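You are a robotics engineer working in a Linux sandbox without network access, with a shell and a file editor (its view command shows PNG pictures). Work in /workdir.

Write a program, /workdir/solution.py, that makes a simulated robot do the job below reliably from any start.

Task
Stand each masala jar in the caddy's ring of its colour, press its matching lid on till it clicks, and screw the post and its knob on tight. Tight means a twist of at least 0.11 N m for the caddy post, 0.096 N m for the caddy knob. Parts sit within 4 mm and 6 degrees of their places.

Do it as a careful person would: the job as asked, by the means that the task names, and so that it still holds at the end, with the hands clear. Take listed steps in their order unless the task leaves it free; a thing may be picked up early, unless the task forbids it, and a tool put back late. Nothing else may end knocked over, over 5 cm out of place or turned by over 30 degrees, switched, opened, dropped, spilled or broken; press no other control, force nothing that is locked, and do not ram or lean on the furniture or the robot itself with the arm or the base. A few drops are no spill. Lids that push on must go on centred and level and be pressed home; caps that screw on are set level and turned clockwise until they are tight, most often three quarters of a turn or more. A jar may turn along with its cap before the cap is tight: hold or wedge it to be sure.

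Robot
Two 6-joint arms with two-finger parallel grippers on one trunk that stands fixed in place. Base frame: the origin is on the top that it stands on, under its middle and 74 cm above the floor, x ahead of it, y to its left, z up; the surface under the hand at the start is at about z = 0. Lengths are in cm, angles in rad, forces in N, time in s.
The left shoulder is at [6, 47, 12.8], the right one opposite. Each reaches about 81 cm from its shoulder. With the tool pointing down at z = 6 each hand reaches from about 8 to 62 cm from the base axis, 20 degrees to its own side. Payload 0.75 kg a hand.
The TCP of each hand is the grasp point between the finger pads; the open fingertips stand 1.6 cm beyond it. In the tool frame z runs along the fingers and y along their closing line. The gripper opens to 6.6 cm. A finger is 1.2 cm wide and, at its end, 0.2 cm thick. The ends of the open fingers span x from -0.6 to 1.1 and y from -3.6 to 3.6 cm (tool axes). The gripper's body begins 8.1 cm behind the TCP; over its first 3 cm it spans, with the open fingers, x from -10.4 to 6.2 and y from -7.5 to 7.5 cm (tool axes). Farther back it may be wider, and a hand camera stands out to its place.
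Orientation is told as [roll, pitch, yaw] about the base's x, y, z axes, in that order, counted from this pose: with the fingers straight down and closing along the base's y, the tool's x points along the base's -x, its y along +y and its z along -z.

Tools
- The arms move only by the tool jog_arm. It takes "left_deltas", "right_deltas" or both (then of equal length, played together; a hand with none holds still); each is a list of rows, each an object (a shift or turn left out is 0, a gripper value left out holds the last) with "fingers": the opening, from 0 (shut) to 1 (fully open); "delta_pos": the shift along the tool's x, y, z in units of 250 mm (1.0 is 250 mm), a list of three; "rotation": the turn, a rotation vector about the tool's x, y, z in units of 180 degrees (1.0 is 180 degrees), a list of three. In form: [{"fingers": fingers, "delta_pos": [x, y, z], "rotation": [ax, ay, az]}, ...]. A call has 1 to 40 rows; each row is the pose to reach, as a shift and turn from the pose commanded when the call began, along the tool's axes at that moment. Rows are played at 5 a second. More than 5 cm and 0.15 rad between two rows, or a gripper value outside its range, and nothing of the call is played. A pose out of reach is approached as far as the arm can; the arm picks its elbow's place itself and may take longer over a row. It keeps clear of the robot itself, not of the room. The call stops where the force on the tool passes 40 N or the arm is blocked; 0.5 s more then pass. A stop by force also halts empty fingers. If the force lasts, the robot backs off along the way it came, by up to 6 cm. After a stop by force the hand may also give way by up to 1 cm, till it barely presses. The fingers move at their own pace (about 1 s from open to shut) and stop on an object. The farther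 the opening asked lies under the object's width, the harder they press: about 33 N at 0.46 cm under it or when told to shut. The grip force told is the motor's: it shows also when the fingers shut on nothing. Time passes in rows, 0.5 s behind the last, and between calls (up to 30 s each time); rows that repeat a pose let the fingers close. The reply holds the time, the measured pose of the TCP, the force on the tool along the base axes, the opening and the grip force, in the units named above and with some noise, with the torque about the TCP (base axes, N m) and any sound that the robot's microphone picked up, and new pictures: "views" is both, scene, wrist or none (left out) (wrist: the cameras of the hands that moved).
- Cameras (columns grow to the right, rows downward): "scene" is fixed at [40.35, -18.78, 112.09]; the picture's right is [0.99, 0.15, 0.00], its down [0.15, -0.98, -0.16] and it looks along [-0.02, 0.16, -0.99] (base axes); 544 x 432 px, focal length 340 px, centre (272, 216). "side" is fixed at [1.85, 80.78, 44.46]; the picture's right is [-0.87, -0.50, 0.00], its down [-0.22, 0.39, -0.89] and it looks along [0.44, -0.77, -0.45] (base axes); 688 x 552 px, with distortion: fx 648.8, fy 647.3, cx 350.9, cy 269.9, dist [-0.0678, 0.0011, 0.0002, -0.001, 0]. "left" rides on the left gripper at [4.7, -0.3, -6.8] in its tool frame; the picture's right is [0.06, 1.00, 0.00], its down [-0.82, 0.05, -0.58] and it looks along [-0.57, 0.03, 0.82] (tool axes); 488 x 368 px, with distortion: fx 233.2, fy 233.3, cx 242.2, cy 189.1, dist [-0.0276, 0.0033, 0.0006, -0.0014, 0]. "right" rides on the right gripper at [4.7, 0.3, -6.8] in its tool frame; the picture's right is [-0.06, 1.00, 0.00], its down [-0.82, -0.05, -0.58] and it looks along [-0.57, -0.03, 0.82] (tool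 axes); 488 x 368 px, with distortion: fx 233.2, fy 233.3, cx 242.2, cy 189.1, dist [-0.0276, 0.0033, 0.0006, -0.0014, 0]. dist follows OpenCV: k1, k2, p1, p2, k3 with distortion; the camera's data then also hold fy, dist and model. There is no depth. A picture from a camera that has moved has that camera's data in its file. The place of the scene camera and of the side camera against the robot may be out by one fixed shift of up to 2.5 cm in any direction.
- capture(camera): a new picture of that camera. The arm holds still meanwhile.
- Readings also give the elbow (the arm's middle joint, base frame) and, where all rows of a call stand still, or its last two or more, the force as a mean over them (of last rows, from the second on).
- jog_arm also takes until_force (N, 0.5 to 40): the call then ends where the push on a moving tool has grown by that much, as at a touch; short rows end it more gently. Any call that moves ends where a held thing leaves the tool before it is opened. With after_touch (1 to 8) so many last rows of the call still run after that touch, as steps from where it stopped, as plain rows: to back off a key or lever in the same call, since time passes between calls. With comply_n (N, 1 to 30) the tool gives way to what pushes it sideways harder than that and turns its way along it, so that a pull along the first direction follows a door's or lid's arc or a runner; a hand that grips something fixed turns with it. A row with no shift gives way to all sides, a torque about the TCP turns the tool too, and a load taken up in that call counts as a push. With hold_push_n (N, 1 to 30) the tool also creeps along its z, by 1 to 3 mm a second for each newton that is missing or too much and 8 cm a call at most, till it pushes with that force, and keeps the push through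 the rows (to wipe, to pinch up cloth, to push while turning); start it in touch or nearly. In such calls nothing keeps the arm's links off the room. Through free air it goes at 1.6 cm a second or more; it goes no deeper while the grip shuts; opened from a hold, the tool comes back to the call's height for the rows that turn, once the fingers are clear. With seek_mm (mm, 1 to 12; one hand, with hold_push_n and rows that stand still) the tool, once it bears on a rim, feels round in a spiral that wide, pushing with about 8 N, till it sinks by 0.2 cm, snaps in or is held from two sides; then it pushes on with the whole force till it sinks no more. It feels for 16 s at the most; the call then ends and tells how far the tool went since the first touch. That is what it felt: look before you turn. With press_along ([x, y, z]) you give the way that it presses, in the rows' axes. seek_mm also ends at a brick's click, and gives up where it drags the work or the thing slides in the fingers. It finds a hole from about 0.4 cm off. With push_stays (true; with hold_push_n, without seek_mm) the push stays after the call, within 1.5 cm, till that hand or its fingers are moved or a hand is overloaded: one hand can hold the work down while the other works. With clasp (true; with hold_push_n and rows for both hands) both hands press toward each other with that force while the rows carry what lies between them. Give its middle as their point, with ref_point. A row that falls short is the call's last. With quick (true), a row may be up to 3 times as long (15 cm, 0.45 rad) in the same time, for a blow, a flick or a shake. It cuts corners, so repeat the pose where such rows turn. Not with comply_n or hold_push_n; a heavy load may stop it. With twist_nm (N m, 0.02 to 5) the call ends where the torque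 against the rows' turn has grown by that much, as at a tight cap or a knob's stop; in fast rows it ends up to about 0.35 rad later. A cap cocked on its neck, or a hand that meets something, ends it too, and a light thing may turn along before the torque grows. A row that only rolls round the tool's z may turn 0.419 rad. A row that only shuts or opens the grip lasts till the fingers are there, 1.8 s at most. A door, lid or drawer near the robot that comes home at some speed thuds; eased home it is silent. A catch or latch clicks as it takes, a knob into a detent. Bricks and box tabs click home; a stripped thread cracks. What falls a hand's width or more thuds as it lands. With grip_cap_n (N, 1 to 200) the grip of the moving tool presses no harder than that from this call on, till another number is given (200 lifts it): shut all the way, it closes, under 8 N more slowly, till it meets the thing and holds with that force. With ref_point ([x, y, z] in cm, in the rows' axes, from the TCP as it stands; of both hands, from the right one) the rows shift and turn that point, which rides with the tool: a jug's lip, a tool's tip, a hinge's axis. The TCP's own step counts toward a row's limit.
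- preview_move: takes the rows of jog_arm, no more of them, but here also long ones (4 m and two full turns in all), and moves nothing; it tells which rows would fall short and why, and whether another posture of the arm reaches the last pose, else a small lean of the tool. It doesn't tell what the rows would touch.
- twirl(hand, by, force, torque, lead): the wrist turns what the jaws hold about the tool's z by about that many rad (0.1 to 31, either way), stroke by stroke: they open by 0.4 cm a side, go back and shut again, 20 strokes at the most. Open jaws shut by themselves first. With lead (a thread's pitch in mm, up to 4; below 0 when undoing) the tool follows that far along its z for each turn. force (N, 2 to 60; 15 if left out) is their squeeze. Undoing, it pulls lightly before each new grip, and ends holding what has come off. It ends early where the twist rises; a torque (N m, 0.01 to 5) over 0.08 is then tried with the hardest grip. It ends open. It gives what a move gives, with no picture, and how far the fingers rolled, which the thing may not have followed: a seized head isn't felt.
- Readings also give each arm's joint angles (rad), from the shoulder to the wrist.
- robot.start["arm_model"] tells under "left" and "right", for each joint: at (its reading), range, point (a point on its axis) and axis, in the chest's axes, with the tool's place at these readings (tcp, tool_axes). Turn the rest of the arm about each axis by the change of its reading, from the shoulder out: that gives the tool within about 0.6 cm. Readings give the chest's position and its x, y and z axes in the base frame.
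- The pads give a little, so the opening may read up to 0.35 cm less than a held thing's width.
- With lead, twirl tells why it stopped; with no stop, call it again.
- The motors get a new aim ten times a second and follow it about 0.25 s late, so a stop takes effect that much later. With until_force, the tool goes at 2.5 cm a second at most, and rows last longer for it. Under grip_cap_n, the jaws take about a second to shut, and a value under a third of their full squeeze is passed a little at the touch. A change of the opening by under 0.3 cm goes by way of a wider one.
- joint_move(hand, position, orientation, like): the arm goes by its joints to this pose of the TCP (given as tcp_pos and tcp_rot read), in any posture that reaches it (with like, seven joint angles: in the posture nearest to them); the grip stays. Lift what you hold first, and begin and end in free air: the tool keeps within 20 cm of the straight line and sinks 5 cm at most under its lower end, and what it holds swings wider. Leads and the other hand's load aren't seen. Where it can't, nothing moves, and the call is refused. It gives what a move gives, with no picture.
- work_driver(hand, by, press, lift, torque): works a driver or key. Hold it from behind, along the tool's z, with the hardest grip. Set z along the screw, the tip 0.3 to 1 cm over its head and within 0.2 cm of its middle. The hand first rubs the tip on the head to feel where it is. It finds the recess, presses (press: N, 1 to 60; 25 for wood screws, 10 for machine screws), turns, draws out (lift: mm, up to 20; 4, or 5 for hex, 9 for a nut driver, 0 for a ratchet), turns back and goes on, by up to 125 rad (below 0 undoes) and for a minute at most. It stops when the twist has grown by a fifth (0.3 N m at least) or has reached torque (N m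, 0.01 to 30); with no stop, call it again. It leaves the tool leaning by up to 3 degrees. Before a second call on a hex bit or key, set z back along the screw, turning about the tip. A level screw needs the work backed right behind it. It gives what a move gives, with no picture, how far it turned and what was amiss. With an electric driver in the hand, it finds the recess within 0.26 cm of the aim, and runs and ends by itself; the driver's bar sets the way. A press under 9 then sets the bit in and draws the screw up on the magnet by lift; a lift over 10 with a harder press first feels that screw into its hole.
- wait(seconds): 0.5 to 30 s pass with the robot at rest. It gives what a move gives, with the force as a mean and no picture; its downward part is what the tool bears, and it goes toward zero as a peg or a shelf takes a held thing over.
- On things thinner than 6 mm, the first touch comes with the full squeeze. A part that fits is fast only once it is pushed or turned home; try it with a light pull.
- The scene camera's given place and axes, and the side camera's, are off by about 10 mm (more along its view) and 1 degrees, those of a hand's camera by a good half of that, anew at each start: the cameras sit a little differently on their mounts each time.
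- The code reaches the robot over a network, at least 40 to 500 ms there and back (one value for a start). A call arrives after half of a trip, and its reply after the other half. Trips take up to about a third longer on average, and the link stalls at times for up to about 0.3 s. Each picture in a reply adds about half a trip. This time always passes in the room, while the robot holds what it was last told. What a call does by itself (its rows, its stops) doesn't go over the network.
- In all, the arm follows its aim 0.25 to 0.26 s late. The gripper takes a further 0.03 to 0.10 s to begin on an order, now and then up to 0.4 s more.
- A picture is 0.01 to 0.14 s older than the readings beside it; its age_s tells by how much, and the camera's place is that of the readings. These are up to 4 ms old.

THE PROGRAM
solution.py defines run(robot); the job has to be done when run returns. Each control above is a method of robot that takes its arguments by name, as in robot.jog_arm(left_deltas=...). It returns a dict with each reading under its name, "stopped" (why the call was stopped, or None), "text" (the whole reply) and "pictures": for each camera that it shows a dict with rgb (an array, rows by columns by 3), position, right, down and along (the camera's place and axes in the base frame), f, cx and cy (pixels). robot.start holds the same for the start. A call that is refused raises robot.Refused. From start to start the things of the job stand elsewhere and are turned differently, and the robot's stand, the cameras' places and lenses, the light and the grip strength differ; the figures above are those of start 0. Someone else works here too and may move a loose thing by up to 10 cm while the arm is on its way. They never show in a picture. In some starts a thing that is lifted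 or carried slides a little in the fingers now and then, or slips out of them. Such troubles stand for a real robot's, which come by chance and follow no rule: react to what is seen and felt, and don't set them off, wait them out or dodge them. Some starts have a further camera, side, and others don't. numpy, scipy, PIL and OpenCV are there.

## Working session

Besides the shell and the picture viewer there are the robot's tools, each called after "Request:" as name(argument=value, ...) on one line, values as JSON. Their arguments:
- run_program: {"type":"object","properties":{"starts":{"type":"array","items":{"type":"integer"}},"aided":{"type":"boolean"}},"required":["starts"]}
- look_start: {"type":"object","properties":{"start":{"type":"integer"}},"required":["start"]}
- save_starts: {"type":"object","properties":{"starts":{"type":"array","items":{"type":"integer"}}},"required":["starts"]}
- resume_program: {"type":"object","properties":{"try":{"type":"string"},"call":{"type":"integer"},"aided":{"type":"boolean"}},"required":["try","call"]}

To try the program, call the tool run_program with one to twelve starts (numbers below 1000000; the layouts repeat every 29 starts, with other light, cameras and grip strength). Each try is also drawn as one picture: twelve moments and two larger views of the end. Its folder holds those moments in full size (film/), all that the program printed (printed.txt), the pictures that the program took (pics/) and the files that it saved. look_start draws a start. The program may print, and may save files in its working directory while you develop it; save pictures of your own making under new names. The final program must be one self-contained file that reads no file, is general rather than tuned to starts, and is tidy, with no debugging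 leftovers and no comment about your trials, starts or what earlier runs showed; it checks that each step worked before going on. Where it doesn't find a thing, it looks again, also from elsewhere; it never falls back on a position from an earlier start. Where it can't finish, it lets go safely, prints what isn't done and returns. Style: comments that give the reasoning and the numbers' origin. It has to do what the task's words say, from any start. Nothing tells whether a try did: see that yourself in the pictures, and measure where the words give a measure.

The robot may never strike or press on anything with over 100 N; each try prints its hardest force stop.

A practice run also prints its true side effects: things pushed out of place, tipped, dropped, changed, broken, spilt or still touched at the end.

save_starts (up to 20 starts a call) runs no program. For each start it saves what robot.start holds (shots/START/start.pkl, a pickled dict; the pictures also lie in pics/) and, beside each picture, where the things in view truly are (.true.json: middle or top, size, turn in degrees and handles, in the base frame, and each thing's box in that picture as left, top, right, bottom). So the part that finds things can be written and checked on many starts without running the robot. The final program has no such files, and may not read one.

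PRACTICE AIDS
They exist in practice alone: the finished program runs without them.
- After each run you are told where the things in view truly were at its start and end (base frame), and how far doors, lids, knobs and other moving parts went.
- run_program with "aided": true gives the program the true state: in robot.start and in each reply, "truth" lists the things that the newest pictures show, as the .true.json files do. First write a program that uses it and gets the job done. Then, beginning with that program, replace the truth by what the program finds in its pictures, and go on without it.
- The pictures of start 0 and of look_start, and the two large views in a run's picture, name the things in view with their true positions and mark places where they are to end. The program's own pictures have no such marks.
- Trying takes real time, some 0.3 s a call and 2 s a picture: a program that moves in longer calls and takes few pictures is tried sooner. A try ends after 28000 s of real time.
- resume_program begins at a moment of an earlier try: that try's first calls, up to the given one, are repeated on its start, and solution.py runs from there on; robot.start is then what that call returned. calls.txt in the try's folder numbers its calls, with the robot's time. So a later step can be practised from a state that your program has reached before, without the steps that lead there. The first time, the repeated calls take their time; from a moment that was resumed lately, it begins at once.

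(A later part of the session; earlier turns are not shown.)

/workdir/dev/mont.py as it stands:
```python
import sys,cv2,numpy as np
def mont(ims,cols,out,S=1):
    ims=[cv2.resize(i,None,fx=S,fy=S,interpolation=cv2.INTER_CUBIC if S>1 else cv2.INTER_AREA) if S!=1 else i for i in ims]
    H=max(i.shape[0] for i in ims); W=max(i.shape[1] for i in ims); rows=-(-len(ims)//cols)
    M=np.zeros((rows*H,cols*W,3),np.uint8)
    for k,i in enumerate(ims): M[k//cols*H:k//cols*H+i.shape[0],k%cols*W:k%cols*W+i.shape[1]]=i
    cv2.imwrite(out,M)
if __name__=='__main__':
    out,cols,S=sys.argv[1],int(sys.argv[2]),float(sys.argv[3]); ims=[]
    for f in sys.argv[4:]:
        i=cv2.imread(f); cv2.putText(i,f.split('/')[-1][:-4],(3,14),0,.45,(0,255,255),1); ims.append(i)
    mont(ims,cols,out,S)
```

Request:
run_program(starts=[123,124,125,126,127,128])

```text
start 123: the program ran to its end; ended at 1197 s after 556 calls; force stops 0; side effects: none; picture: runs/044_start123/film.png
truly, at the start (base frame, cm): spice caddy middle [39.6, -6.5, 1.5], turned -90.0 degrees; masala jar middle [34.9, -26.9, 3.6], turned -91.0 degrees; masala jar middle [44.2, 44.2, 3.2], turned -94.0 degrees; masala jar middle [35.7, 22.6, 3.6], turned -10.0 degrees; masala jar middle [44.6, -59.6, 3.2], turned -56.0 degrees; masala jar middle [44.5, 26.2, 3.6], turned -179.0 degrees; masala jar middle [20.7, -54.6, 3.2], turned -73.0 degrees; masala jar middle [35.7, 13.1, 3.6], turned 150.0 degrees; masala jar middle [44.0, -29.9, 3.6], turned 42.0 degrees; masala jar lid middle [24.2, 29.6, 1.9], turned 117.0 degrees; masala jar lid middle [24.9, -36.2, 1.9], turned -91.0 degrees; masala jar lid middle [32.0, -45.1, 1.9], turned -23.0 degrees; masala jar lid middle [35.7, 32.1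, 1.9], turned -90.0 degrees; masala jar lid middle [34.7, -36.4, 1.9], turned -91.0 degrees; masala jar lid middle [29.7, 45.0, 1.5], turned 161.0 degrees; masala jar lid middle [60.5, -33.1, 1.5], turned -169.0 degrees
truly, at the end (base frame, cm): spice caddy middle [39.2, -6.3, 1.5], turned -93.0 degrees; masala jar middle [48.3, -6.7, 4.4], turned -56.0 degrees; masala jar middle [45.3, -13.0, 4.4], turned 158.0 degrees; masala jar middle [38.7, -15.3, 4.4], turned -86.0 degrees; masala jar middle [32.5, -12.3, 4.4], turned 12.0 degrees; masala jar middle [30.2, -5.9, 4.4], turned 122.0 degrees; masala jar middle [33.1, 0.6, 4.4], turned 2.0 degrees; masala jar middle [39.6, 2.8, 4.4], turned 144.0 degrees; masala jar middle [46.0, -0.1, 4.4], turned 62.0 degrees; masala jar lid middle [48.3, -6.7, 8.6], turned 48.0 degrees; masala jar lid middle [45.3, -13.0, 8.6], turned -80.0 degrees; masala jar lid middle [38.7, -15.3, 8.6], turned 11.0 degrees; masala jar lid middle [32.5, -12.3, 8.6], turned -169.0 degrees; masala jar lid middle [30.2, -5.9, 8.6], turned -55.0 degrees; masala jar lid middle [33.1, 0.6, 8.6], turned 102.0 degrees; masala jar lid middle [39.6, 2.8, 8.6], turned -159.0 degrees
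Trying again: the caddy did not show where it was.
Done: jars, lids, post and knob are in place.

start 124: the program ran to its end; ended at 1023 s after 566 calls; force stops 17, the hardest at 45 N; side effects: sc lid yellow is still touched; picture: runs/044_start124/film.png
truly, at the start (base frame, cm): spice caddy middle [37.1, 3.5, 1.5], turned -92.0 degrees; masala jar middle [37.1, -17.5, 3.6], turned -90.0 degrees; masala jar middle [46.9, 24.5, 3.6], turned -50.0 degrees; masala jar middle [13.6, 28.4, 3.2], turned 63.0 degrees; masala jar middle [48.8, -27.3, 3.6], turned 123.0 degrees; masala jar middle [42.6, 54.1, 3.2], turned 113.0 degrees; masala jar middle [56.5, -41.4, 3.2], turned 58.0 degrees; masala jar middle [37.3, 43.3, 3.6], turned 172.0 degrees; masala jar middle [46.9, -17.5, 3.6], turned -170.0 degrees; masala jar lid middle [27.2, 29.4, 1.9], turned -31.0 degrees; masala jar lid middle [7.2, -29.2, 1.5], turned 118.0 degrees; masala jar lid middle [27.3, -36.5, 1.9], turned -90.0 degrees; masala jar lid middle [32.3, 52.5, 1.5], turned 7.0 degrees; masala jar lid middle [37.0, -36.3, 1.9], turned -134.0 degrees; masala jar lid middle [27.3, 43.5, 1.9], turned -90.0 degrees; masala jar lid middle [27.9, -20.4, 1.9], turned 1.0 degrees
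truly, at the end (base frame, cm): spice caddy middle [37.1, 3.5, 1.5], turned -92.0 degrees; masala jar middle [46.2, 3.3, 4.4], turned -82.0 degrees; masala jar middle [30.9, 46.8, 21.6], turned -100.0 degrees; masala jar middle [29.8, -2.7, 4.8], turned 97.0 degrees; masala jar middle [27.6, 4.3, 4.7], turned 25.0 degrees; masala jar middle [31.0, 10.0, 4.4], turned 120.0 degrees; masala jar middle [37.5, 12.5, 4.4], turned 130.0 degrees; masala jar middle [43.7, 9.8, 4.4], turned -99.0 degrees; masala jar lid middle [46.2, 3.3, 8.6], turned -39.0 degrees; masala jar lid middle [35.0, 46.8, 21.1], turned 99.0 degrees; masala jar lid middle [36.8, -5.5, 8.7], turned -60.0 degrees; masala jar lid middle [26.0, -2.1, 6.5], turned -87.0 degrees; masala jar lid middle [10.8, -9.6, 1.5], turned -62.0 degrees; masala jar lid middle [31.0, 10.0, 8.6], turned -133.0 degrees; masala jar lid middle [37.5, 12.5, 8.6], turned 83.0 degrees; masala jar lid middle [43.7, 9.8, 8.6], turned 137.0 degrees
t at 45 N (the readings are from after the stop); the commanded pose is now the measured one.
Trying again: the left arm stopped: stopped in row 3 (left hand): the force on the tool passed its limit at 44 N (the readings are from after the stop); the commanded pose is now the measured one.
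Trying again: the left arm stopped: stopped in row 3 (left hand): the force on the tool passed its limit at 45 N (the readings are from after the stop); the commanded pose is now the measured one.
Trying again: the left arm stopped: stopped in row 3 (left hand): the force on the tool passed its limit at 44 N (the readings are from after the stop); the commanded pose is now the measured one.
Trying again: the left arm stopped: stopped in row 3 (left hand): the force on the tool passed its limit at 45 N (the readings are from after the stop); the commanded pose is now the measured one.
Trying again: the left arm stopped: stopped in row 3 (left hand): the force on the tool passed its limit at 44 N (the readings are from after the stop); the commanded pose is now the measured one.
Trying again: the left arm stopped: stopped in row 3 (left hand): the force on the tool passed its limit at 44 N (the readings are from after the stop); the commanded pose is now the measured one.
Trying again: the left arm stopped: stopped in row 3 (left hand): the force on the tool passed its limit at 45 N (the readings are from after the stop); the commanded pose is now the measured one.
Trying again: the left arm stopped: stopped in row 3 (left hand): the force on the tool passed its limit at 45 N (the readings are from after the stop); the commanded pose is now the measured one.
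Trying again: the left arm stopped: stopped in row 3 (left hand): the force on the tool passed its limit at 45 N (the readings are from after the stop); the commanded pose is now the measured one.
Trying again: the left arm stopped: stopped in row 3 (left hand): the force on the tool passed its limit at 44 N (the readings are from after the stop); the commanded pose is now the measured one.
Trying again: the left arm stopped: stopped in row 3 (left hand): the force on the tool passed its limit at 45 N (the readings are from after the stop); the commanded pose is now the measured one.
Giving up: the left arm stopped: stopped in row 3 (left hand): the force on the tool passed its limit at 45 N (the readings are from after the stop); the commanded pose is now the measured one.
Not done: green lid, yellow lid, post, knob.

start 125: the program ran to its end; ended at 1065 s after 547 calls; force stops 0; side effects: none; picture: runs/044_start125/film.png
truly, at the start (base frame, cm): spice caddy middle [39.6, 3.5, 1.5], turned -90.0 degrees; masala jar middle [42.7, -17.8, 3.6], turned 9.0 degrees; masala jar middle [38.4, 46.6, 3.6], turned -36.0 degrees; masala jar middle [39.4, 35.2, 3.6], turned 83.0 degrees; masala jar middle [47.6, -49.5, 3.2], turned -128.0 degrees; masala jar middle [58.2, 35.8, 3.2], turned 134.0 degrees; masala jar middle [18.5, -33.0, 3.2], turned -112.0 degrees; masala jar middle [34.6, 26.4, 3.6], turned 171.0 degrees; masala jar middle [62.2, -22.7, 3.2], turned 168.0 degrees; masala jar lid middle [25.9, 35.0, 1.9], turned -92.0 degrees; masala jar lid middle [27.3, -27.0, 1.9], turned -90.0 degrees; masala jar lid middle [27.3, -36.5, 1.9], turned -90.0 degrees; masala jar lid middle [24.9, 53.9, 1.5], turned -124.0 degrees;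 masala jar lid middle [37.4, -33.7, 1.9], turned -17.0 degrees; masala jar lid middle [26.3, 44.5, 1.9], turned -92.0 degrees; masala jar lid middle [27.3, -17.5, 1.9], turned -90.0 degrees
truly, at the end (base frame, cm): spice caddy middle [39.3, 4.3, 1.5], turned -94.0 degrees; masala jar middle [48.4, 3.8, 4.4], turned 14.0 degrees; masala jar middle [45.4, -2.5, 4.4], turned -121.0 degrees; masala jar middle [38.8, -4.9, 4.4], turned 73.0 degrees; masala jar middle [32.3, -1.8, 4.4], turned -170.0 degrees; masala jar middle [30.2, 4.8, 4.4], turned 82.0 degrees; masala jar middle [33.4, 11.2, 4.4], turned 163.0 degrees; masala jar middle [39.9, 13.3, 4.4], turned 157.0 degrees; masala jar middle [46.0, 10.2, 4.4], turned -125.0 degrees; masala jar lid middle [48.4, 3.8, 8.6], turned -111.0 degrees; masala jar lid middle [45.4, -2.5, 8.6], turned -99.0 degrees; masala jar lid middle [38.8, -4.9, 8.6], turned -65.0 degrees; masala jar lid middle [32.3, -1.8, 8.6], turned 149.0 degrees; masala jar lid middle [30.2, 4.8, 8.6], turned 22.0 degrees; masala jar lid middle [33.4, 11.2, 8.6], turned -136.0 degrees; masala jar lid middle [39.9, 13.3, 8.6], turned -43.0 degrees
Done: jars, lids, post and knob are in place.

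start 126: the program ran to its end; ended at 1709 s after 701 calls; force stops 0; side effects: none; picture: runs/044_start126/film.png
truly, at the start (base frame, cm): spice caddy middle [37.4, 3.8, 1.5], turned -91.0 degrees; masala jar middle [37.1, -17.5, 3.6], turned -90.0 degrees; masala jar middle [45.6, 35.7, 3.6], turned -160.0 degrees; masala jar middle [26.7, 52.5, 3.2], turned -33.0 degrees; masala jar middle [48.3, -33.7, 3.6], turned 10.0 degrees; masala jar middle [48.8, 54.6, 3.2], turned -11.0 degrees; masala jar middle [64.2, -25.5, 3.2], turned 176.0 degrees; masala jar middle [37.1, 24.5, 3.6], turned 150.0 degrees; masala jar middle [46.9, -17.5, 3.6], turned -170.0 degrees; masala jar lid middle [25.9, 28.0, 1.9], turned 143.0 degrees; masala jar lid middle [40.5, -48.0, 1.5], turned 132.0 degrees; masala jar lid middle [31.7, -35.9, 1.9], turned 163.0 degrees; masala jar lid middle [37.1, 43.5, 1.9], turned -90.0 degrees; masala jar lid middle [16.5, -6.5, 1.5], turned 8.0 degrees; masala jar lid middle [27.3, 43.5, 1.9], turned -90.0 degrees; masala jar lid middle [28.2, -26.0, 1.9], turned 150.0 degrees
truly, at the end (base frame, cm): spice caddy middle [37.4, 3.8, 1.5], turned -91.0 degrees; masala jar middle [46.5, 3.5, 4.4], turned -83.0 degrees; masala jar middle [43.8, -2.7, 4.4], turned 134.0 degrees; masala jar middle [37.3, -5.3, 4.4], turned -45.0 degrees; masala jar middle [30.9, -2.6, 4.4], turned 4.0 degrees; masala jar middle [28.4, 3.9, 4.4], turned -86.0 degrees; masala jar middle [31.1, 10.5, 4.4], turned -149.0 degrees; masala jar middle [37.7, 12.8, 4.4], turned 136.0 degrees; masala jar middle [44.1, 10.0, 4.4], turned -94.0 degrees; masala jar lid middle [46.5, 3.5, 8.6], turned 139.0 degrees; masala jar lid middle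 [43.8, -2.7, 8.6], turned -175.0 degrees; masala jar lid middle [37.3, -5.3, 8.6], turned -164.0 degrees; masala jar lid middle [30.9, -2.6, 8.6], turned -136.0 degrees; masala jar lid middle [28.4, 3.9, 8.6], turned 23.0 degrees; masala jar lid middle [31.1, 10.5, 8.6], turned -136.0 degrees; masala jar lid middle [37.7, 12.8, 8.6], turned -149.0 degrees
Trying again: no hand can get at the post and its seat.
Trying again: no hand can get at the post and its seat.
Trying again: no hand can get at the post and its seat.
Done: jars, lids, post and knob are in place.

start 127: the program ran to its end; ended at 1134 s after 513 calls; force stops 0; side effects: none; picture: runs/044_start127/film.png
truly, at the start (base frame, cm): spice caddy middle [39.6, 3.5, 1.5], turned -90.0 degrees; masala jar middle [63.3, -29.1, 3.2], turned 44.0 degrees; masala jar middle [21.8, 27.6, 3.6], turned -118.0 degrees; masala jar middle [35.4, 35.4, 3.6], turned -16.0 degrees; masala jar middle [35.9, -49.2, 3.2], turned -34.0 degrees; masala jar middle [43.6, 25.1, 3.6], turned -174.0 degrees; masala jar middle [59.3, -39.3, 3.2], turned -178.0 degrees; masala jar middle [34.4, 25.9, 3.6], turned 144.0 degrees; masala jar middle [39.8, -18.2, 3.6], turned 76.0 degrees; masala jar lid middle [25.7, 36.4, 1.9], turned -96.0 degrees; masala jar lid middle [44.7, -27.6, 1.9], turned 149.0 degrees; masala jar lid middle [10.8, -34.4, 1.5], turned -98.0 degrees; masala jar lid middle [35.8, 46.2, 1.9], turned -60.0 degrees; masala jar lid middle [31.9, -36.8, 1.9], turned 77.0 degrees; masala jar lid middle [26.7, 45.8, 1.9], turned -96.0 degrees; masala jar lid middle [19.4, -3.7, 1.5], turned 86.0 degrees
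truly, at the end (base frame, cm): spice caddy middle [39.5, 3.8, 1.5], turned -90.0 degrees; masala jar middle [48.7, 3.8, 4.4], turned 76.0 degrees; masala jar middle [46.0, -2.8, 4.4], turned -163.0 degrees; masala jar middle [39.4, -5.4, 4.4], turned -23.0 degrees; masala jar middle [33.1, -2.7, 4.4], turned -32.0 degrees; masala jar middle [30.3, 3.8, 4.4], turned 156.0 degrees; masala jar middle [33.2, 10.3, 4.4], turned -123.0 degrees; masala jar middle [39.6, 12.8, 4.4], turned 135.0 degrees; masala jar middle [46.0, 10.0, 4.4], turned 170.0 degrees; masala jar lid middle [48.7, 3.8, 8.6], turned -115.0 degrees; masala jar lid middle [46.0, -2.8, 8.6], turned 171.0 degrees; masala jar lid middle [39.4, -5.4, 8.6], turned -26.0 degrees; masala jar lid middle [33.1, -2.7, 8.6], turned -121.0 degrees; masala jar lid middle [30.3, 3.8, 8.6], turned 127.0 degrees; masala jar lid middle [33.2, 10.3, 8.6], turned -146.0 degrees; masala jar lid middle [39.6, 12.8, 8.6], turned 113.0 degrees
Done: jars, lids, post and knob are in place.

start 128: the program ran to its end; ended at 791 s after 393 calls; force stops 2, the hardest at 40 N; side effects: none; picture: runs/044_start128/film.png
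truly, at the start (base frame, cm): spice caddy middle [32.2, -11.5, 1.5], turned -93.0 degrees; masala jar middle [40.5, -33.4, 3.6], turned 90.0 degrees; masala jar middle [41.6, 13.3, 3.6], turned -58.0 degrees; masala jar middle [30.3, 19.9, 3.6], turned 90.0 degrees; masala jar middle [31.5, -33.1, 3.6], turned 12.0 degrees; masala jar middle [41.0, 24.4, 3.6], turned -170.0 degrees; masala jar middle [57.4, -51.9, 3.2], turned -87.0 degrees; masala jar middle [34.3, 37.3, 3.2], turned -82.0 degrees; masala jar middle [8.9, -28.4, 3.2], turned -11.0 degrees; masala jar lid middle [23.2, 10.8, 1.9], turned 169.0 degrees; masala jar lid middle [22.3, -42.0, 1.9], turned -90.0 degrees; masala jar lid middle [16.9, -63.3, 1.5], turned 109.0 degrees; masala jar lid middle [32.1, 28.5, 1.9], turned -90.0 degrees; masala jar lid middle [37.6, -52.5, 1.9], turned 70.0 degrees; masala jar lid middle [22.3, 28.5, 1.9], turned -90.0 degrees; masala jar lid middle [22.3, -32.5, 1.9], turned -90.0 degrees
truly, at the end (base frame, cm): spice caddy middle [32.2, -11.5, 1.5], turned -93.0 degrees; masala jar middle [41.3, -11.9, 4.4], turned 149.0 degrees; masala jar middle [38.2, -18.3, 4.4], turned -131.0 degrees; masala jar middle [31.8, -20.5, 4.4], turned 24.0 degrees; masala jar middle [25.5, -17.6, 4.4], turned 104.0 degrees; masala jar middle [23.0, -11.2, 4.4], turned 140.0 degrees; masala jar middle [26.2, -4.8, 4.4], turned 14.0 degrees; masala jar middle [32.5, -2.4, 4.4], turned -126.0 degrees; masala jar middle [38.9, -5.3, 4.4], turned -48.0 degrees; masala jar lid middle [41.3, -11.9, 8.6], turned 140.0 degrees; masala jar lid middle [38.2, -18.3, 8.6], turned -65.0 degrees; masala jar lid middle [31.8, -20.5, 8.6], turned -174.0 degrees; masala jar lid middle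 [25.5, -17.6, 8.6], turned -159.0 degrees; masala jar lid middle [23.0, -11.2, 8.6], turned 145.0 degrees; masala jar lid middle [26.2, -4.8, 8.6], turned -110.0 degrees; masala jar lid middle [32.5, -2.4, 8.6], turned -75.0 degrees
Trying again: the left arm fell short of its aim.
Trying again: the left arm fell short of its aim.
Trying again: the left arm stopped: stopped in row 3 (left hand): the force on the tool passed its limit at 40 N (the readings are from after the stop); the commanded pose is now the measured one.
Trying again: no hand can get at the post and its seat.
Trying again: no hand can get at the post and its seat.
Trying again: no hand can get at the post and its seat.
Trying again: no hand can get at the post and its seat.
Trying again: no hand can get at the post and its seat.
Not done: post, knob.
```

```bash
cd /workdir; head -12 runs/044_start124/printed.txt | cut -c1-200; grep -n "TROUBLE in trip" runs/044_start124/detail.txt | head -8 | cut -c1-160; grep -n "heard" runs/044_start124/replies.txt | grep -v snap | cut -c1-60,150-330 | head
```

```text
Trying again: the right arm stopped: stopped in row 1 (right hand): the held thing left the tool; the commanded pose is now the measured one.
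Trying again: the yellow lid did not click.
Trying again: the right arm stopped: stopped in row 11 (right hand): the held thing left the tool; the commanded pose is now the measured one.
Trying again: the green lid did not click.
Trying again: the green lid did not click.
Trying again: the green lid did not click.
Trying again: the caddy did not show where it was.
Trying again: the right arm stopped: stopped in row 2 (right hand): the held thing left the tool; the commanded pose is now the measured one.
Trying again: the left arm stopped: stopped in row 3 (left hand): the force on the tool passed its limit at 42 N (the readings are from after the stop); the commanded pose is now the measured one.
Trying again: the left arm stopped: stopped in row 3 (left hand): the force on the tool passed its limit at 42 N (the readings are from after the stop); the commanded pose is now the measured one.
Trying again: the left arm stopped: stopped in row 3 (left hand): the force on the tool passed its limit at 41 N (the readings are from after the stop); the commanded pose is now the measured one.
Trying again: the left arm stopped: stopped in row 3 (left hand): the force on the tool passed its limit at 44 N (the readings are from after the stop); the commanded pose is now the measured one.
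331:  TROUBLE in trip the right arm stopped: stopped in row 1 (right hand): the held thing left the tool; the commanded pose is now the measured one
368:  TROUBLE in trip the yellow lid did not click
486:  TROUBLE in trip the green lid did not click
525:  TROUBLE in trip the green lid did not click
562:  TROUBLE in trip the green lid did not click
688:  TROUBLE in trip the caddy did not show where it was
713:  TROUBLE in trip the left arm stopped: stopped in row 3 (left hand): the force on the tool passed its limit at 42 N (the readings are from after the stop);
460:459 t=828.6 bring_over jog_arm {'right_deltas': 24, 'vie1, 0.0] w1.32 g33.4 | heard: pop
```

View /workdir/runs/044_start124/film.png

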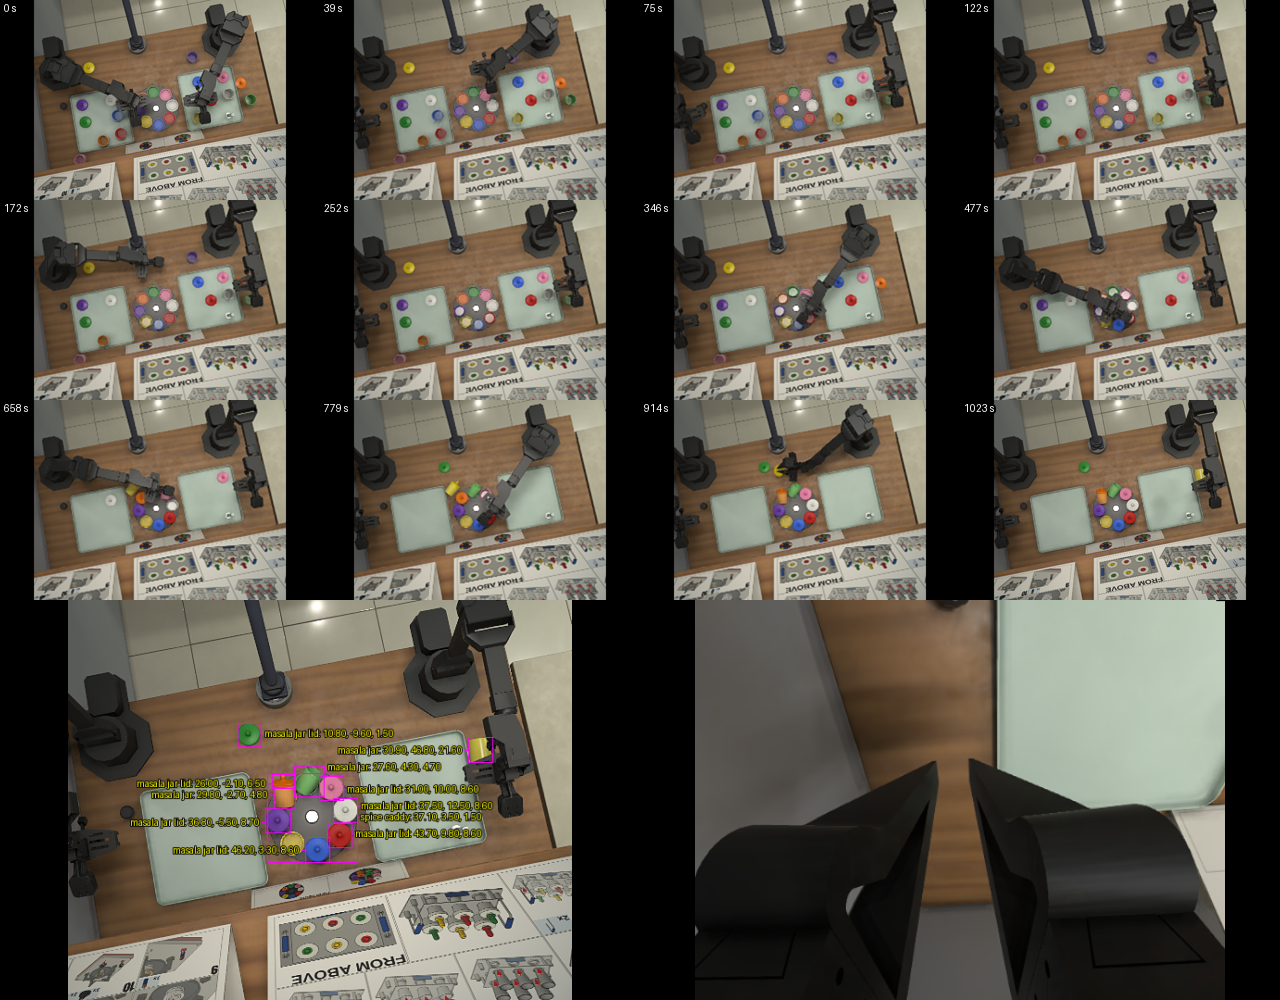

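```bash
cd /workdir; sed -n '305,400p' runs/044_start124/detail.txt | cut -c1-180
```

```text
[221 t=414.6] check_seat left blue lid 
  [221] fit fit_caddy: d [ 0.034 -0.047  0.026] turn [ 0.    -0.    -0.023] sup 0.63 n 149 sd [0.052 0.077 0.137]
  [221] fit check_seat: d [ 0.052 -0.039  0.079] turn [1.094 0.08  0.   ] sup 0.85 n 83 sd [0.088 0.084 0.214]
  seat off [ 0.071 -0.008  0.   ] tilt 0.0 
[221 t=414.6] recover
[221 t=414.6] trip yellow lid
[221 t=414.6] plan yellow lid
  plan right lean -0.30 yaws 1.46 -1.24 from [  7.878 -29.558   0.2  ] wait None
[222 t=420.7] pick right yellow lid 
  [223] fit refit: d [0.02  0.035 0.04 ] turn [ 0.  0. -0.] sup 0.79 n 74 sd [0.067 0.066 0.292]
  [225] steer r -0.05 t -0.00 z -0.09 ang 0.006 F [0.3, 0.5, 2.3]
  [225] fit refit: d [-0.069  0.043 -0.01 ] turn [-0. -0.  0.] sup 0.81 n 60 sd [0.061 0.051 0.183]
  [226] steer r -0.03 t -0.05 z 0.14 ang 0.004 F [0.2, 0.2, 2.1]
  [227] steer r -0.06 t 0.02 z -0.04 ang 0.004 F [0.4, -0.1, 1.5]
  width 1.35 grip 32.6
[228 t=429.9] bring_over right 
  [229] load: d [-0.184 -0.015  0.649] turn [0.563 1.315 0.   ] foot [-0.509 -0.015  3.664] at [39.768 -9.138 12.185]
  [229] fit fit_caddy: d [-0.238 -0.107 -0.111] turn [0.   0.   0.03] sup 0.79 n 220 sd [0.046 0.041 0.122]
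  [229] fit bring_over: d [-0.018 -0.042  0.055] turn [ 0. -0. -0.] sup 0.91 n 75 sd [0.084 0.08  0.201]
  [231] steer r -0.17 t -0.09 z -0.51 ang 0.006 F [1.1, 0.0, 0.8]
  [231] load: d [ 0.002  0.002 -0.005] turn [ 0.001 -0.034  0.   ] foot [-0.507 -0.013  3.659] at [43.596 -3.534  8.195]
  [231] fit fit_caddy: d [ 0.08  -0.053  0.022] turn [0.    0.    0.118] sup 0.70 n 221 sd [0.036 0.032 0.093]
  [232] steer r -0.09 t 0.01 z 0.32 ang 0.005 F [-5.7, -6.1, -1.6]
[232 t=440.5] press_lid right  
  [233] steer r 0.23 t 0.04 z 0.50 ang 0.010 F [1.1, -0.2, 1.7]
  TROUBLE in press_lid the right arm stopped: stopped in row 1 (right hand): the held thing left the tool; the commanded pose is now the measured one
  TROUBLE in trip the right arm stopped: stopped in row 1 (right hand): the held thing left the tool; the commanded pose is now the measured one
[234 t=442.6] recover
[237 t=445.4] trip yellow lid
[237 t=445.4] search yellow lid
  [241] locate yellow lid True 6.6s 0.78/226 0.65/86 0.79/229 0.74/96 0.47/102 0.68/92 0.46/133 0.42/86 0.73/196 0.60/156 0.59/109 0.75/98 0.80/230
     middle [43.577 -3.196  8.61 ] tilt 0 
[241 t=459.8] plan yellow lid
  plan right lean 0.18 yaws 0.86 0.86 from [43.577 -3.196  7.11 ] wait None
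[241 t=459.8] pick right yellow lid 
  [242] fit refit: d [ 0.038 -0.067  0.057] turn [-0.229  0.554 -0.   ] sup 0.87 n 85 sd [0.109 0.108 0.282]
  [244] steer r 0.01 t -0.01 z 0.08 ang 0.011 F [0.6, -0.6, 1.7]
  [244] fit refit: d [-0.031  0.028 -0.017] turn [ 0.697 -0.349 -0.005] sup 0.85 n 79 sd [0.066 0.065 0.144]
  [245] steer r -0.02 t -0.05 z -0.27 ang 0.018 F [0.6, 1.9, 1.3]
  [246] steer r -0.05 t 0.01 z -0.49 ang 0.018 F [2.8, 4.2, 0.7]
  width 1.34 grip 33.3
[247 t=475.0] bring_over right 
  [248] load: d [-0.091 -0.006  0.086] turn [ 0.438 -1.054 -0.   ] foot [ 0.435 -0.006  2.839] at [39.265  2.213 11.208]
  [248] fit fit_caddy: d [0.085 0.097 0.016] turn [-0.     0.    -0.178] sup 0.58 n 245 sd [0.037 0.039 0.083]
  [248] fit bring_over: d [ 0.111 -0.137  0.003] turn [-0. -0. -0.] sup 0.20 n 15 sd [0.209 0.087 0.297]
  [250] steer r -0.10 t -0.02 z -0.76 ang 0.020 F [8.2, 10.5, 1.1]
  [250] load: d [-0.035  0.002 -0.011] turn [ 0.212 -1.775 -0.   ] foot [ 0.4   -0.004  2.828] at [43.776 -3.331  7.987]
  [250] fit fit_caddy: d [-0.033 -0.072 -0.064] turn [-0.    -0.     0.257] sup 0.68 n 196 sd [0.033 0.048 0.086]
  [251] steer r -0.03 t 0.01 z 0.05 ang 0.012 F [3.6, 5.0, -0.5]
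[251 t=481.8] press_lid right  
  [252] steer r 0.02 t 0.03 z 0.20 ang 0.013 F [7.3, 8.4, 0.9]
  [253] steer r -0.03 t 0.02 z 0.19 ang 0.018 F [7.1, 8.1, 3.1]
  [254] steer r -0.06 t 0.04 z 0.51 ang 0.017 F [-2.8, -4.6, -2.2]
  [255] steer r -0.01 t 0.03 z 0.63 ang 0.017 F [-6.3, -7.3, -2.4]
  [256] steer r 0.06 t 0.04 z 0.37 ang 0.009 F [-6.7, -7.0, 2.7]
  [257] steer r 0.09 t 0.06 z 0.50 ang 0.009 F [-2.3, -2.7, 8.2]
  [258] steer r 0.13 t 0.08 z 0.49 ang 0.019 F [-0.1, 0.3, 15.6]
  [259] steer r 0.15 t 0.10 z 0.50 ang 0.015 F [-7.6, -7.2, 13.9]
  [260] steer r 0.15 t 0.11 z 0.49 ang 0.017 F [-1.9, -0.5, 19.9]
  [261] steer r 0.19 t 0.13 z 0.51 ang 0.016 F [-7.9, -6.1, 17.8]
  [262] steer r 0.18 t 0.13 z 0.50 ang 0.014 F [-6.0, -4.0, 21.1]
  [263] steer r 0.15 t 0.13 z 0.47 ang 0.021 F [-1.4, 1.3, 30.4]
  TROUBLE in press_lid the yellow lid did not click
  TROUBLE in trip the yellow lid did not click
[263 t=491.6] recover
[265 t=493.4] put_down right  
  TROUBLE in put_down the right arm stopped: stopped in row 11 (right hand): the held thing left the tool; the commanded pose is now the measured one
  TROUBLE in recover the right arm stopped: stopped in row 11 (right hand): the held thing left the tool; the commanded pose is now the measured one
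[266 t=496.8] recover
[269 t=499.7] trip red lid
[269 t=499.7] plan red lid
  plan left lean 0.00 yaws -0.37 -0.78 from [38.61  34.513  0.2  ] wait None
[271 t=506.8] pick left red lid 
  [272] fit refit: d [-0.082  0.013  0.137] turn [ 0.  0. -0.] sup 0.84 n 81 sd [0.068 0.059 0.244]
  [274] steer r 0.08 t -0.30 z -0.06 ang 0.011 F [-0.5, -1.1, 2.2]
  [274] fit refit: d [ 0.012 -0.004  0.037] turn [-0.  0. -0.] sup 0.82 n 68 sd [0.047 0.043 0.135]
  [275] steer r -0.04 t -0.02 z -0.13 ang 0.011 F [0.7, -0.5, 1.0]
  [276] steer r 0.03 t 0.03 z 0.09 ang 0.010 F [-0.5, -0.3, 2.9]
  [277] steer r -0.06 t 0.09 z -0.11 ang 0.010 F [1.3, -0.1, 1.2]
  width 1.36 grip 33.2
[278 t=516.1] bring_over left 
  [279] load: d [-0.02   0.015 -0.037] turn [-0.151  0.058  0.   ] foot [0.202 0.015 3.027] at [49.707 13.516 12.048]
  [279] fit fit_caddy: d [-0.026  0.176  0.156] turn [ 0.    -0.    -0.301] sup 0.67 n 182 sd [0.064 0.094 0.156]
  [279] fit bring_over: d [0.014 0.008 0.022] turn [-0. -0. -0.] sup 0.97 n 59 sd [0.084 0.111 0.188]
  [281] steer r -0.09 t -0.15 z -0.35 ang 0.006 F [7.0, -7.7, 1.1]
  [281] load: d [ 0.001 -0.004 -0.002] turn [ 0.001 -0.039  0.   ] foot [0.202 0.011 3.025] at [43.835  9.808  8.509]
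  [281] fit fit_caddy: d [-0.052 -0.132 -0.212] turn [-0.    -0.     0.359] sup 0.67 n 164 sd [0.038 0.054 0.103]
  [282] steer r -0.02 t -0.01 z 0.17 ang 0.002 F [6.0, -6.3, 2.3]
[282 t=523.7] press_lid left  
  [283] steer r 0.01 t 0.02 z 0.20 ang 0.003 F [4.9, -5.3, 0.6]
  [284] steer r 0.03 t 0.01 z 0.20 ang 0.005 F [4.9, -5.3, 1.9] heard: snap
[286 t=528.3] check_seat left red lid 
  [286] fit fit_caddy: d [-0.007  0.008  0.043] turn [-0.    -0.    -0.037] sup 0.69 n 298 sd [0.036 0.057 0.121]
  [286] fit check_seat: d [-0.022  0.007  0.015] turn [ 1.773  1.781 -0.   ] sup 0.92 n 91 sd [0.066 0.062 0.218]
  seat off [ 0.025 -0.003  0.   ] tilt 0.0 
[286 t=528.3] recover
```

```bash
cd /workdir; sed -n '229,238p;247,251p;264,268p' runs/044_start124/replies.txt | cut -c1-260; rm /tmp/m.png; python3 dev/mont.py /tmp/m.png 2 0.7 runs/044_start124/ov/{231,242,248,250}.jpg
```

```text
228 t=429.9 pick jog_arm {'right_deltas': 1} | [6.94, -29.17, 3.43] [0.031, 0.309, 1.412] F[0.5, 2.3, 4.7] T[-0.12, 0.05, 0.02] w1.35 g32.6 | 
229 t=436.2 bring_over jog_arm {'right_deltas': 27, 'views': 'wrist'} | [39.63, -9.94, 16.43] [-0.021, 0.344, -1.267] F[0.4, -0.2, 2.0] T[-0.14, 0.08, 0.02] w1.33 g32.7 | 
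230 t=438.3 bring_over jog_arm {'right_deltas': 6} | [43.58, -4.23, 14.3] [-0.024, 0.312, -1.26] F[0.6, 2.2, 1.7] T[-0.12, 0.06, 0.07] w1.33 g33.0 | 
231 t=439.5 bring_over jog_arm {'right_deltas': 3, 'views': 'wrist'} | [43.55, -4.29, 12.5] [-0.032, 0.309, -1.262] F[1.1, 0.0, 0.8] T[-0.09, 0.01, 0.02] w1.33 g32.7 | 
232 t=440.5 bring_over jog_arm {'right_deltas': 1} | [43.6, -4.22, 12.64] [-0.026, 0.311, -1.26] F[-5.7, -6.1, -1.6] T[-0.02, -0.09, 0.0] w1.33 g33.4 | 
233 t=441.3 press_lid jog_arm {'right_deltas': 1} | [43.77, -3.98, 12.07] [-0.019, 0.314, -1.267] F[1.1, -0.2, 1.7] T[-0.13, 0.08, 0.03] w1.33 g33.0 | 
234 t=442.6 press_lid jog_arm {'right_deltas': 1} | [44.02, -4.14, 12.07] [-0.011, 0.321, -1.274] F[-4.2, -3.6, -0.9] T[0.12, -0.06, -0.04] w0.01 g26.0 | heard: snap / stopped in row 1 (right hand): the held thing left the tool; the commanded pose is now the m
235 t=443.4 recover jog_arm {'right_deltas': 1} | [44.02, -4.14, 12.08] [-0.009, 0.321, -1.274] F[0.4, 0.4, 0.0] T[0.03, 0.03, 0.02] w0.01 g26.2 | 
236 t=444.4 recover jog_arm {'right_deltas': 1} | [44.18, -4.12, 12.12] [-0.007, 0.328, -1.277] F[4.5, 3.8, 3.5] T[-0.09, 0.07, -0.01] w1.29 g0.0 | 
237 t=445.4 recover jog_arm {'right_deltas': 2} | [43.93, -4.09, 19.41] [-0.001, 0.324, -1.258] F[-5.7, -5.1, -3.0] T[0.03, -0.08, 0.0] w1.3 g0.1 | 
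246 t=473.8 pick jog_arm {'right_deltas': 1} | [43.37, -3.6, 10.28] [0.054, -0.14, 0.827] F[2.8, 4.2, 0.7] T[-0.13, 0.01, 0.01] w3.24 g0.0 | 
247 t=475.0 pick jog_arm {'right_deltas': 1} | [43.41, -3.55, 10.35] [0.056, -0.149, 0.825] F[4.8, 6.3, 5.9] T[-0.17, 0.03, 0.04] w1.34 g33.3 | 
248 t=477.4 bring_over jog_arm {'right_deltas': 8, 'views': 'wrist'} | [39.08, 1.8, 14.48] [0.047, -0.138, 0.838] F[-5.9, -7.5, -1.8] T[0.12, -0.07, 0.04] w1.34 g33.1 | 
249 t=479.5 bring_over jog_arm {'right_deltas': 6} | [43.54, -3.64, 10.96] [0.056, -0.091, 0.829] F[8.0, 9.2, 0.9] T[-0.07, -0.01, -0.02] w1.33 g32.9 | 
250 t=480.7 bring_over jog_arm {'right_deltas': 3, 'views': 'wrist'} | [43.58, -3.65, 11.26] [0.054, -0.107, 0.829] F[8.2, 10.5, 1.1] T[-0.08, 0.16, -0.04] w1.35 g32.6 | 
263 t=491.6 press_lid jog_arm {'right_deltas': 1} | [43.62, -3.46, 10.36] [0.061, -0.116, 0.831] F[-1.4, 1.3, 30.4] T[-0.2, 0.08, 0.03] w1.35 g32.8 | 
264 t=492.4 recover jog_arm {'right_deltas': 1} | [43.62, -3.45, 10.36] [0.061, -0.116, 0.831] F[-1.2, 1.7, 31.4] T[-0.16, 0.09, -0.01] w1.35 g33.5 | 
265 t=493.4 recover jog_arm {'right_deltas': 2} | [43.58, -3.65, 12.69] [0.056, -0.049, 0.834] F[-6.0, -7.5, -1.7] T[0.11, -0.02, 0.05] w1.34 g33.4 | 
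266 t=496.8 put_down jog_arm {'right_deltas': 14, 'views': 'wrist'} | [15.77, -0.02, 11.2] [0.049, -0.126, 1.314] F[0.1, -4.4, -1.7] T[0.1, 0.02, -0.02] w0.0 g25.8 | stopped in row 11 (right hand): the held thing left the tool; the commanded pose is now the me
267 t=497.7 recover jog_arm {'right_deltas': 1} | [15.82, 0.0, 11.22] [0.049, -0.126, 1.312] F[-1.8, -5.7, -0.6] T[0.14, 0.01, 0.0] w0.0 g26.2 | 
```

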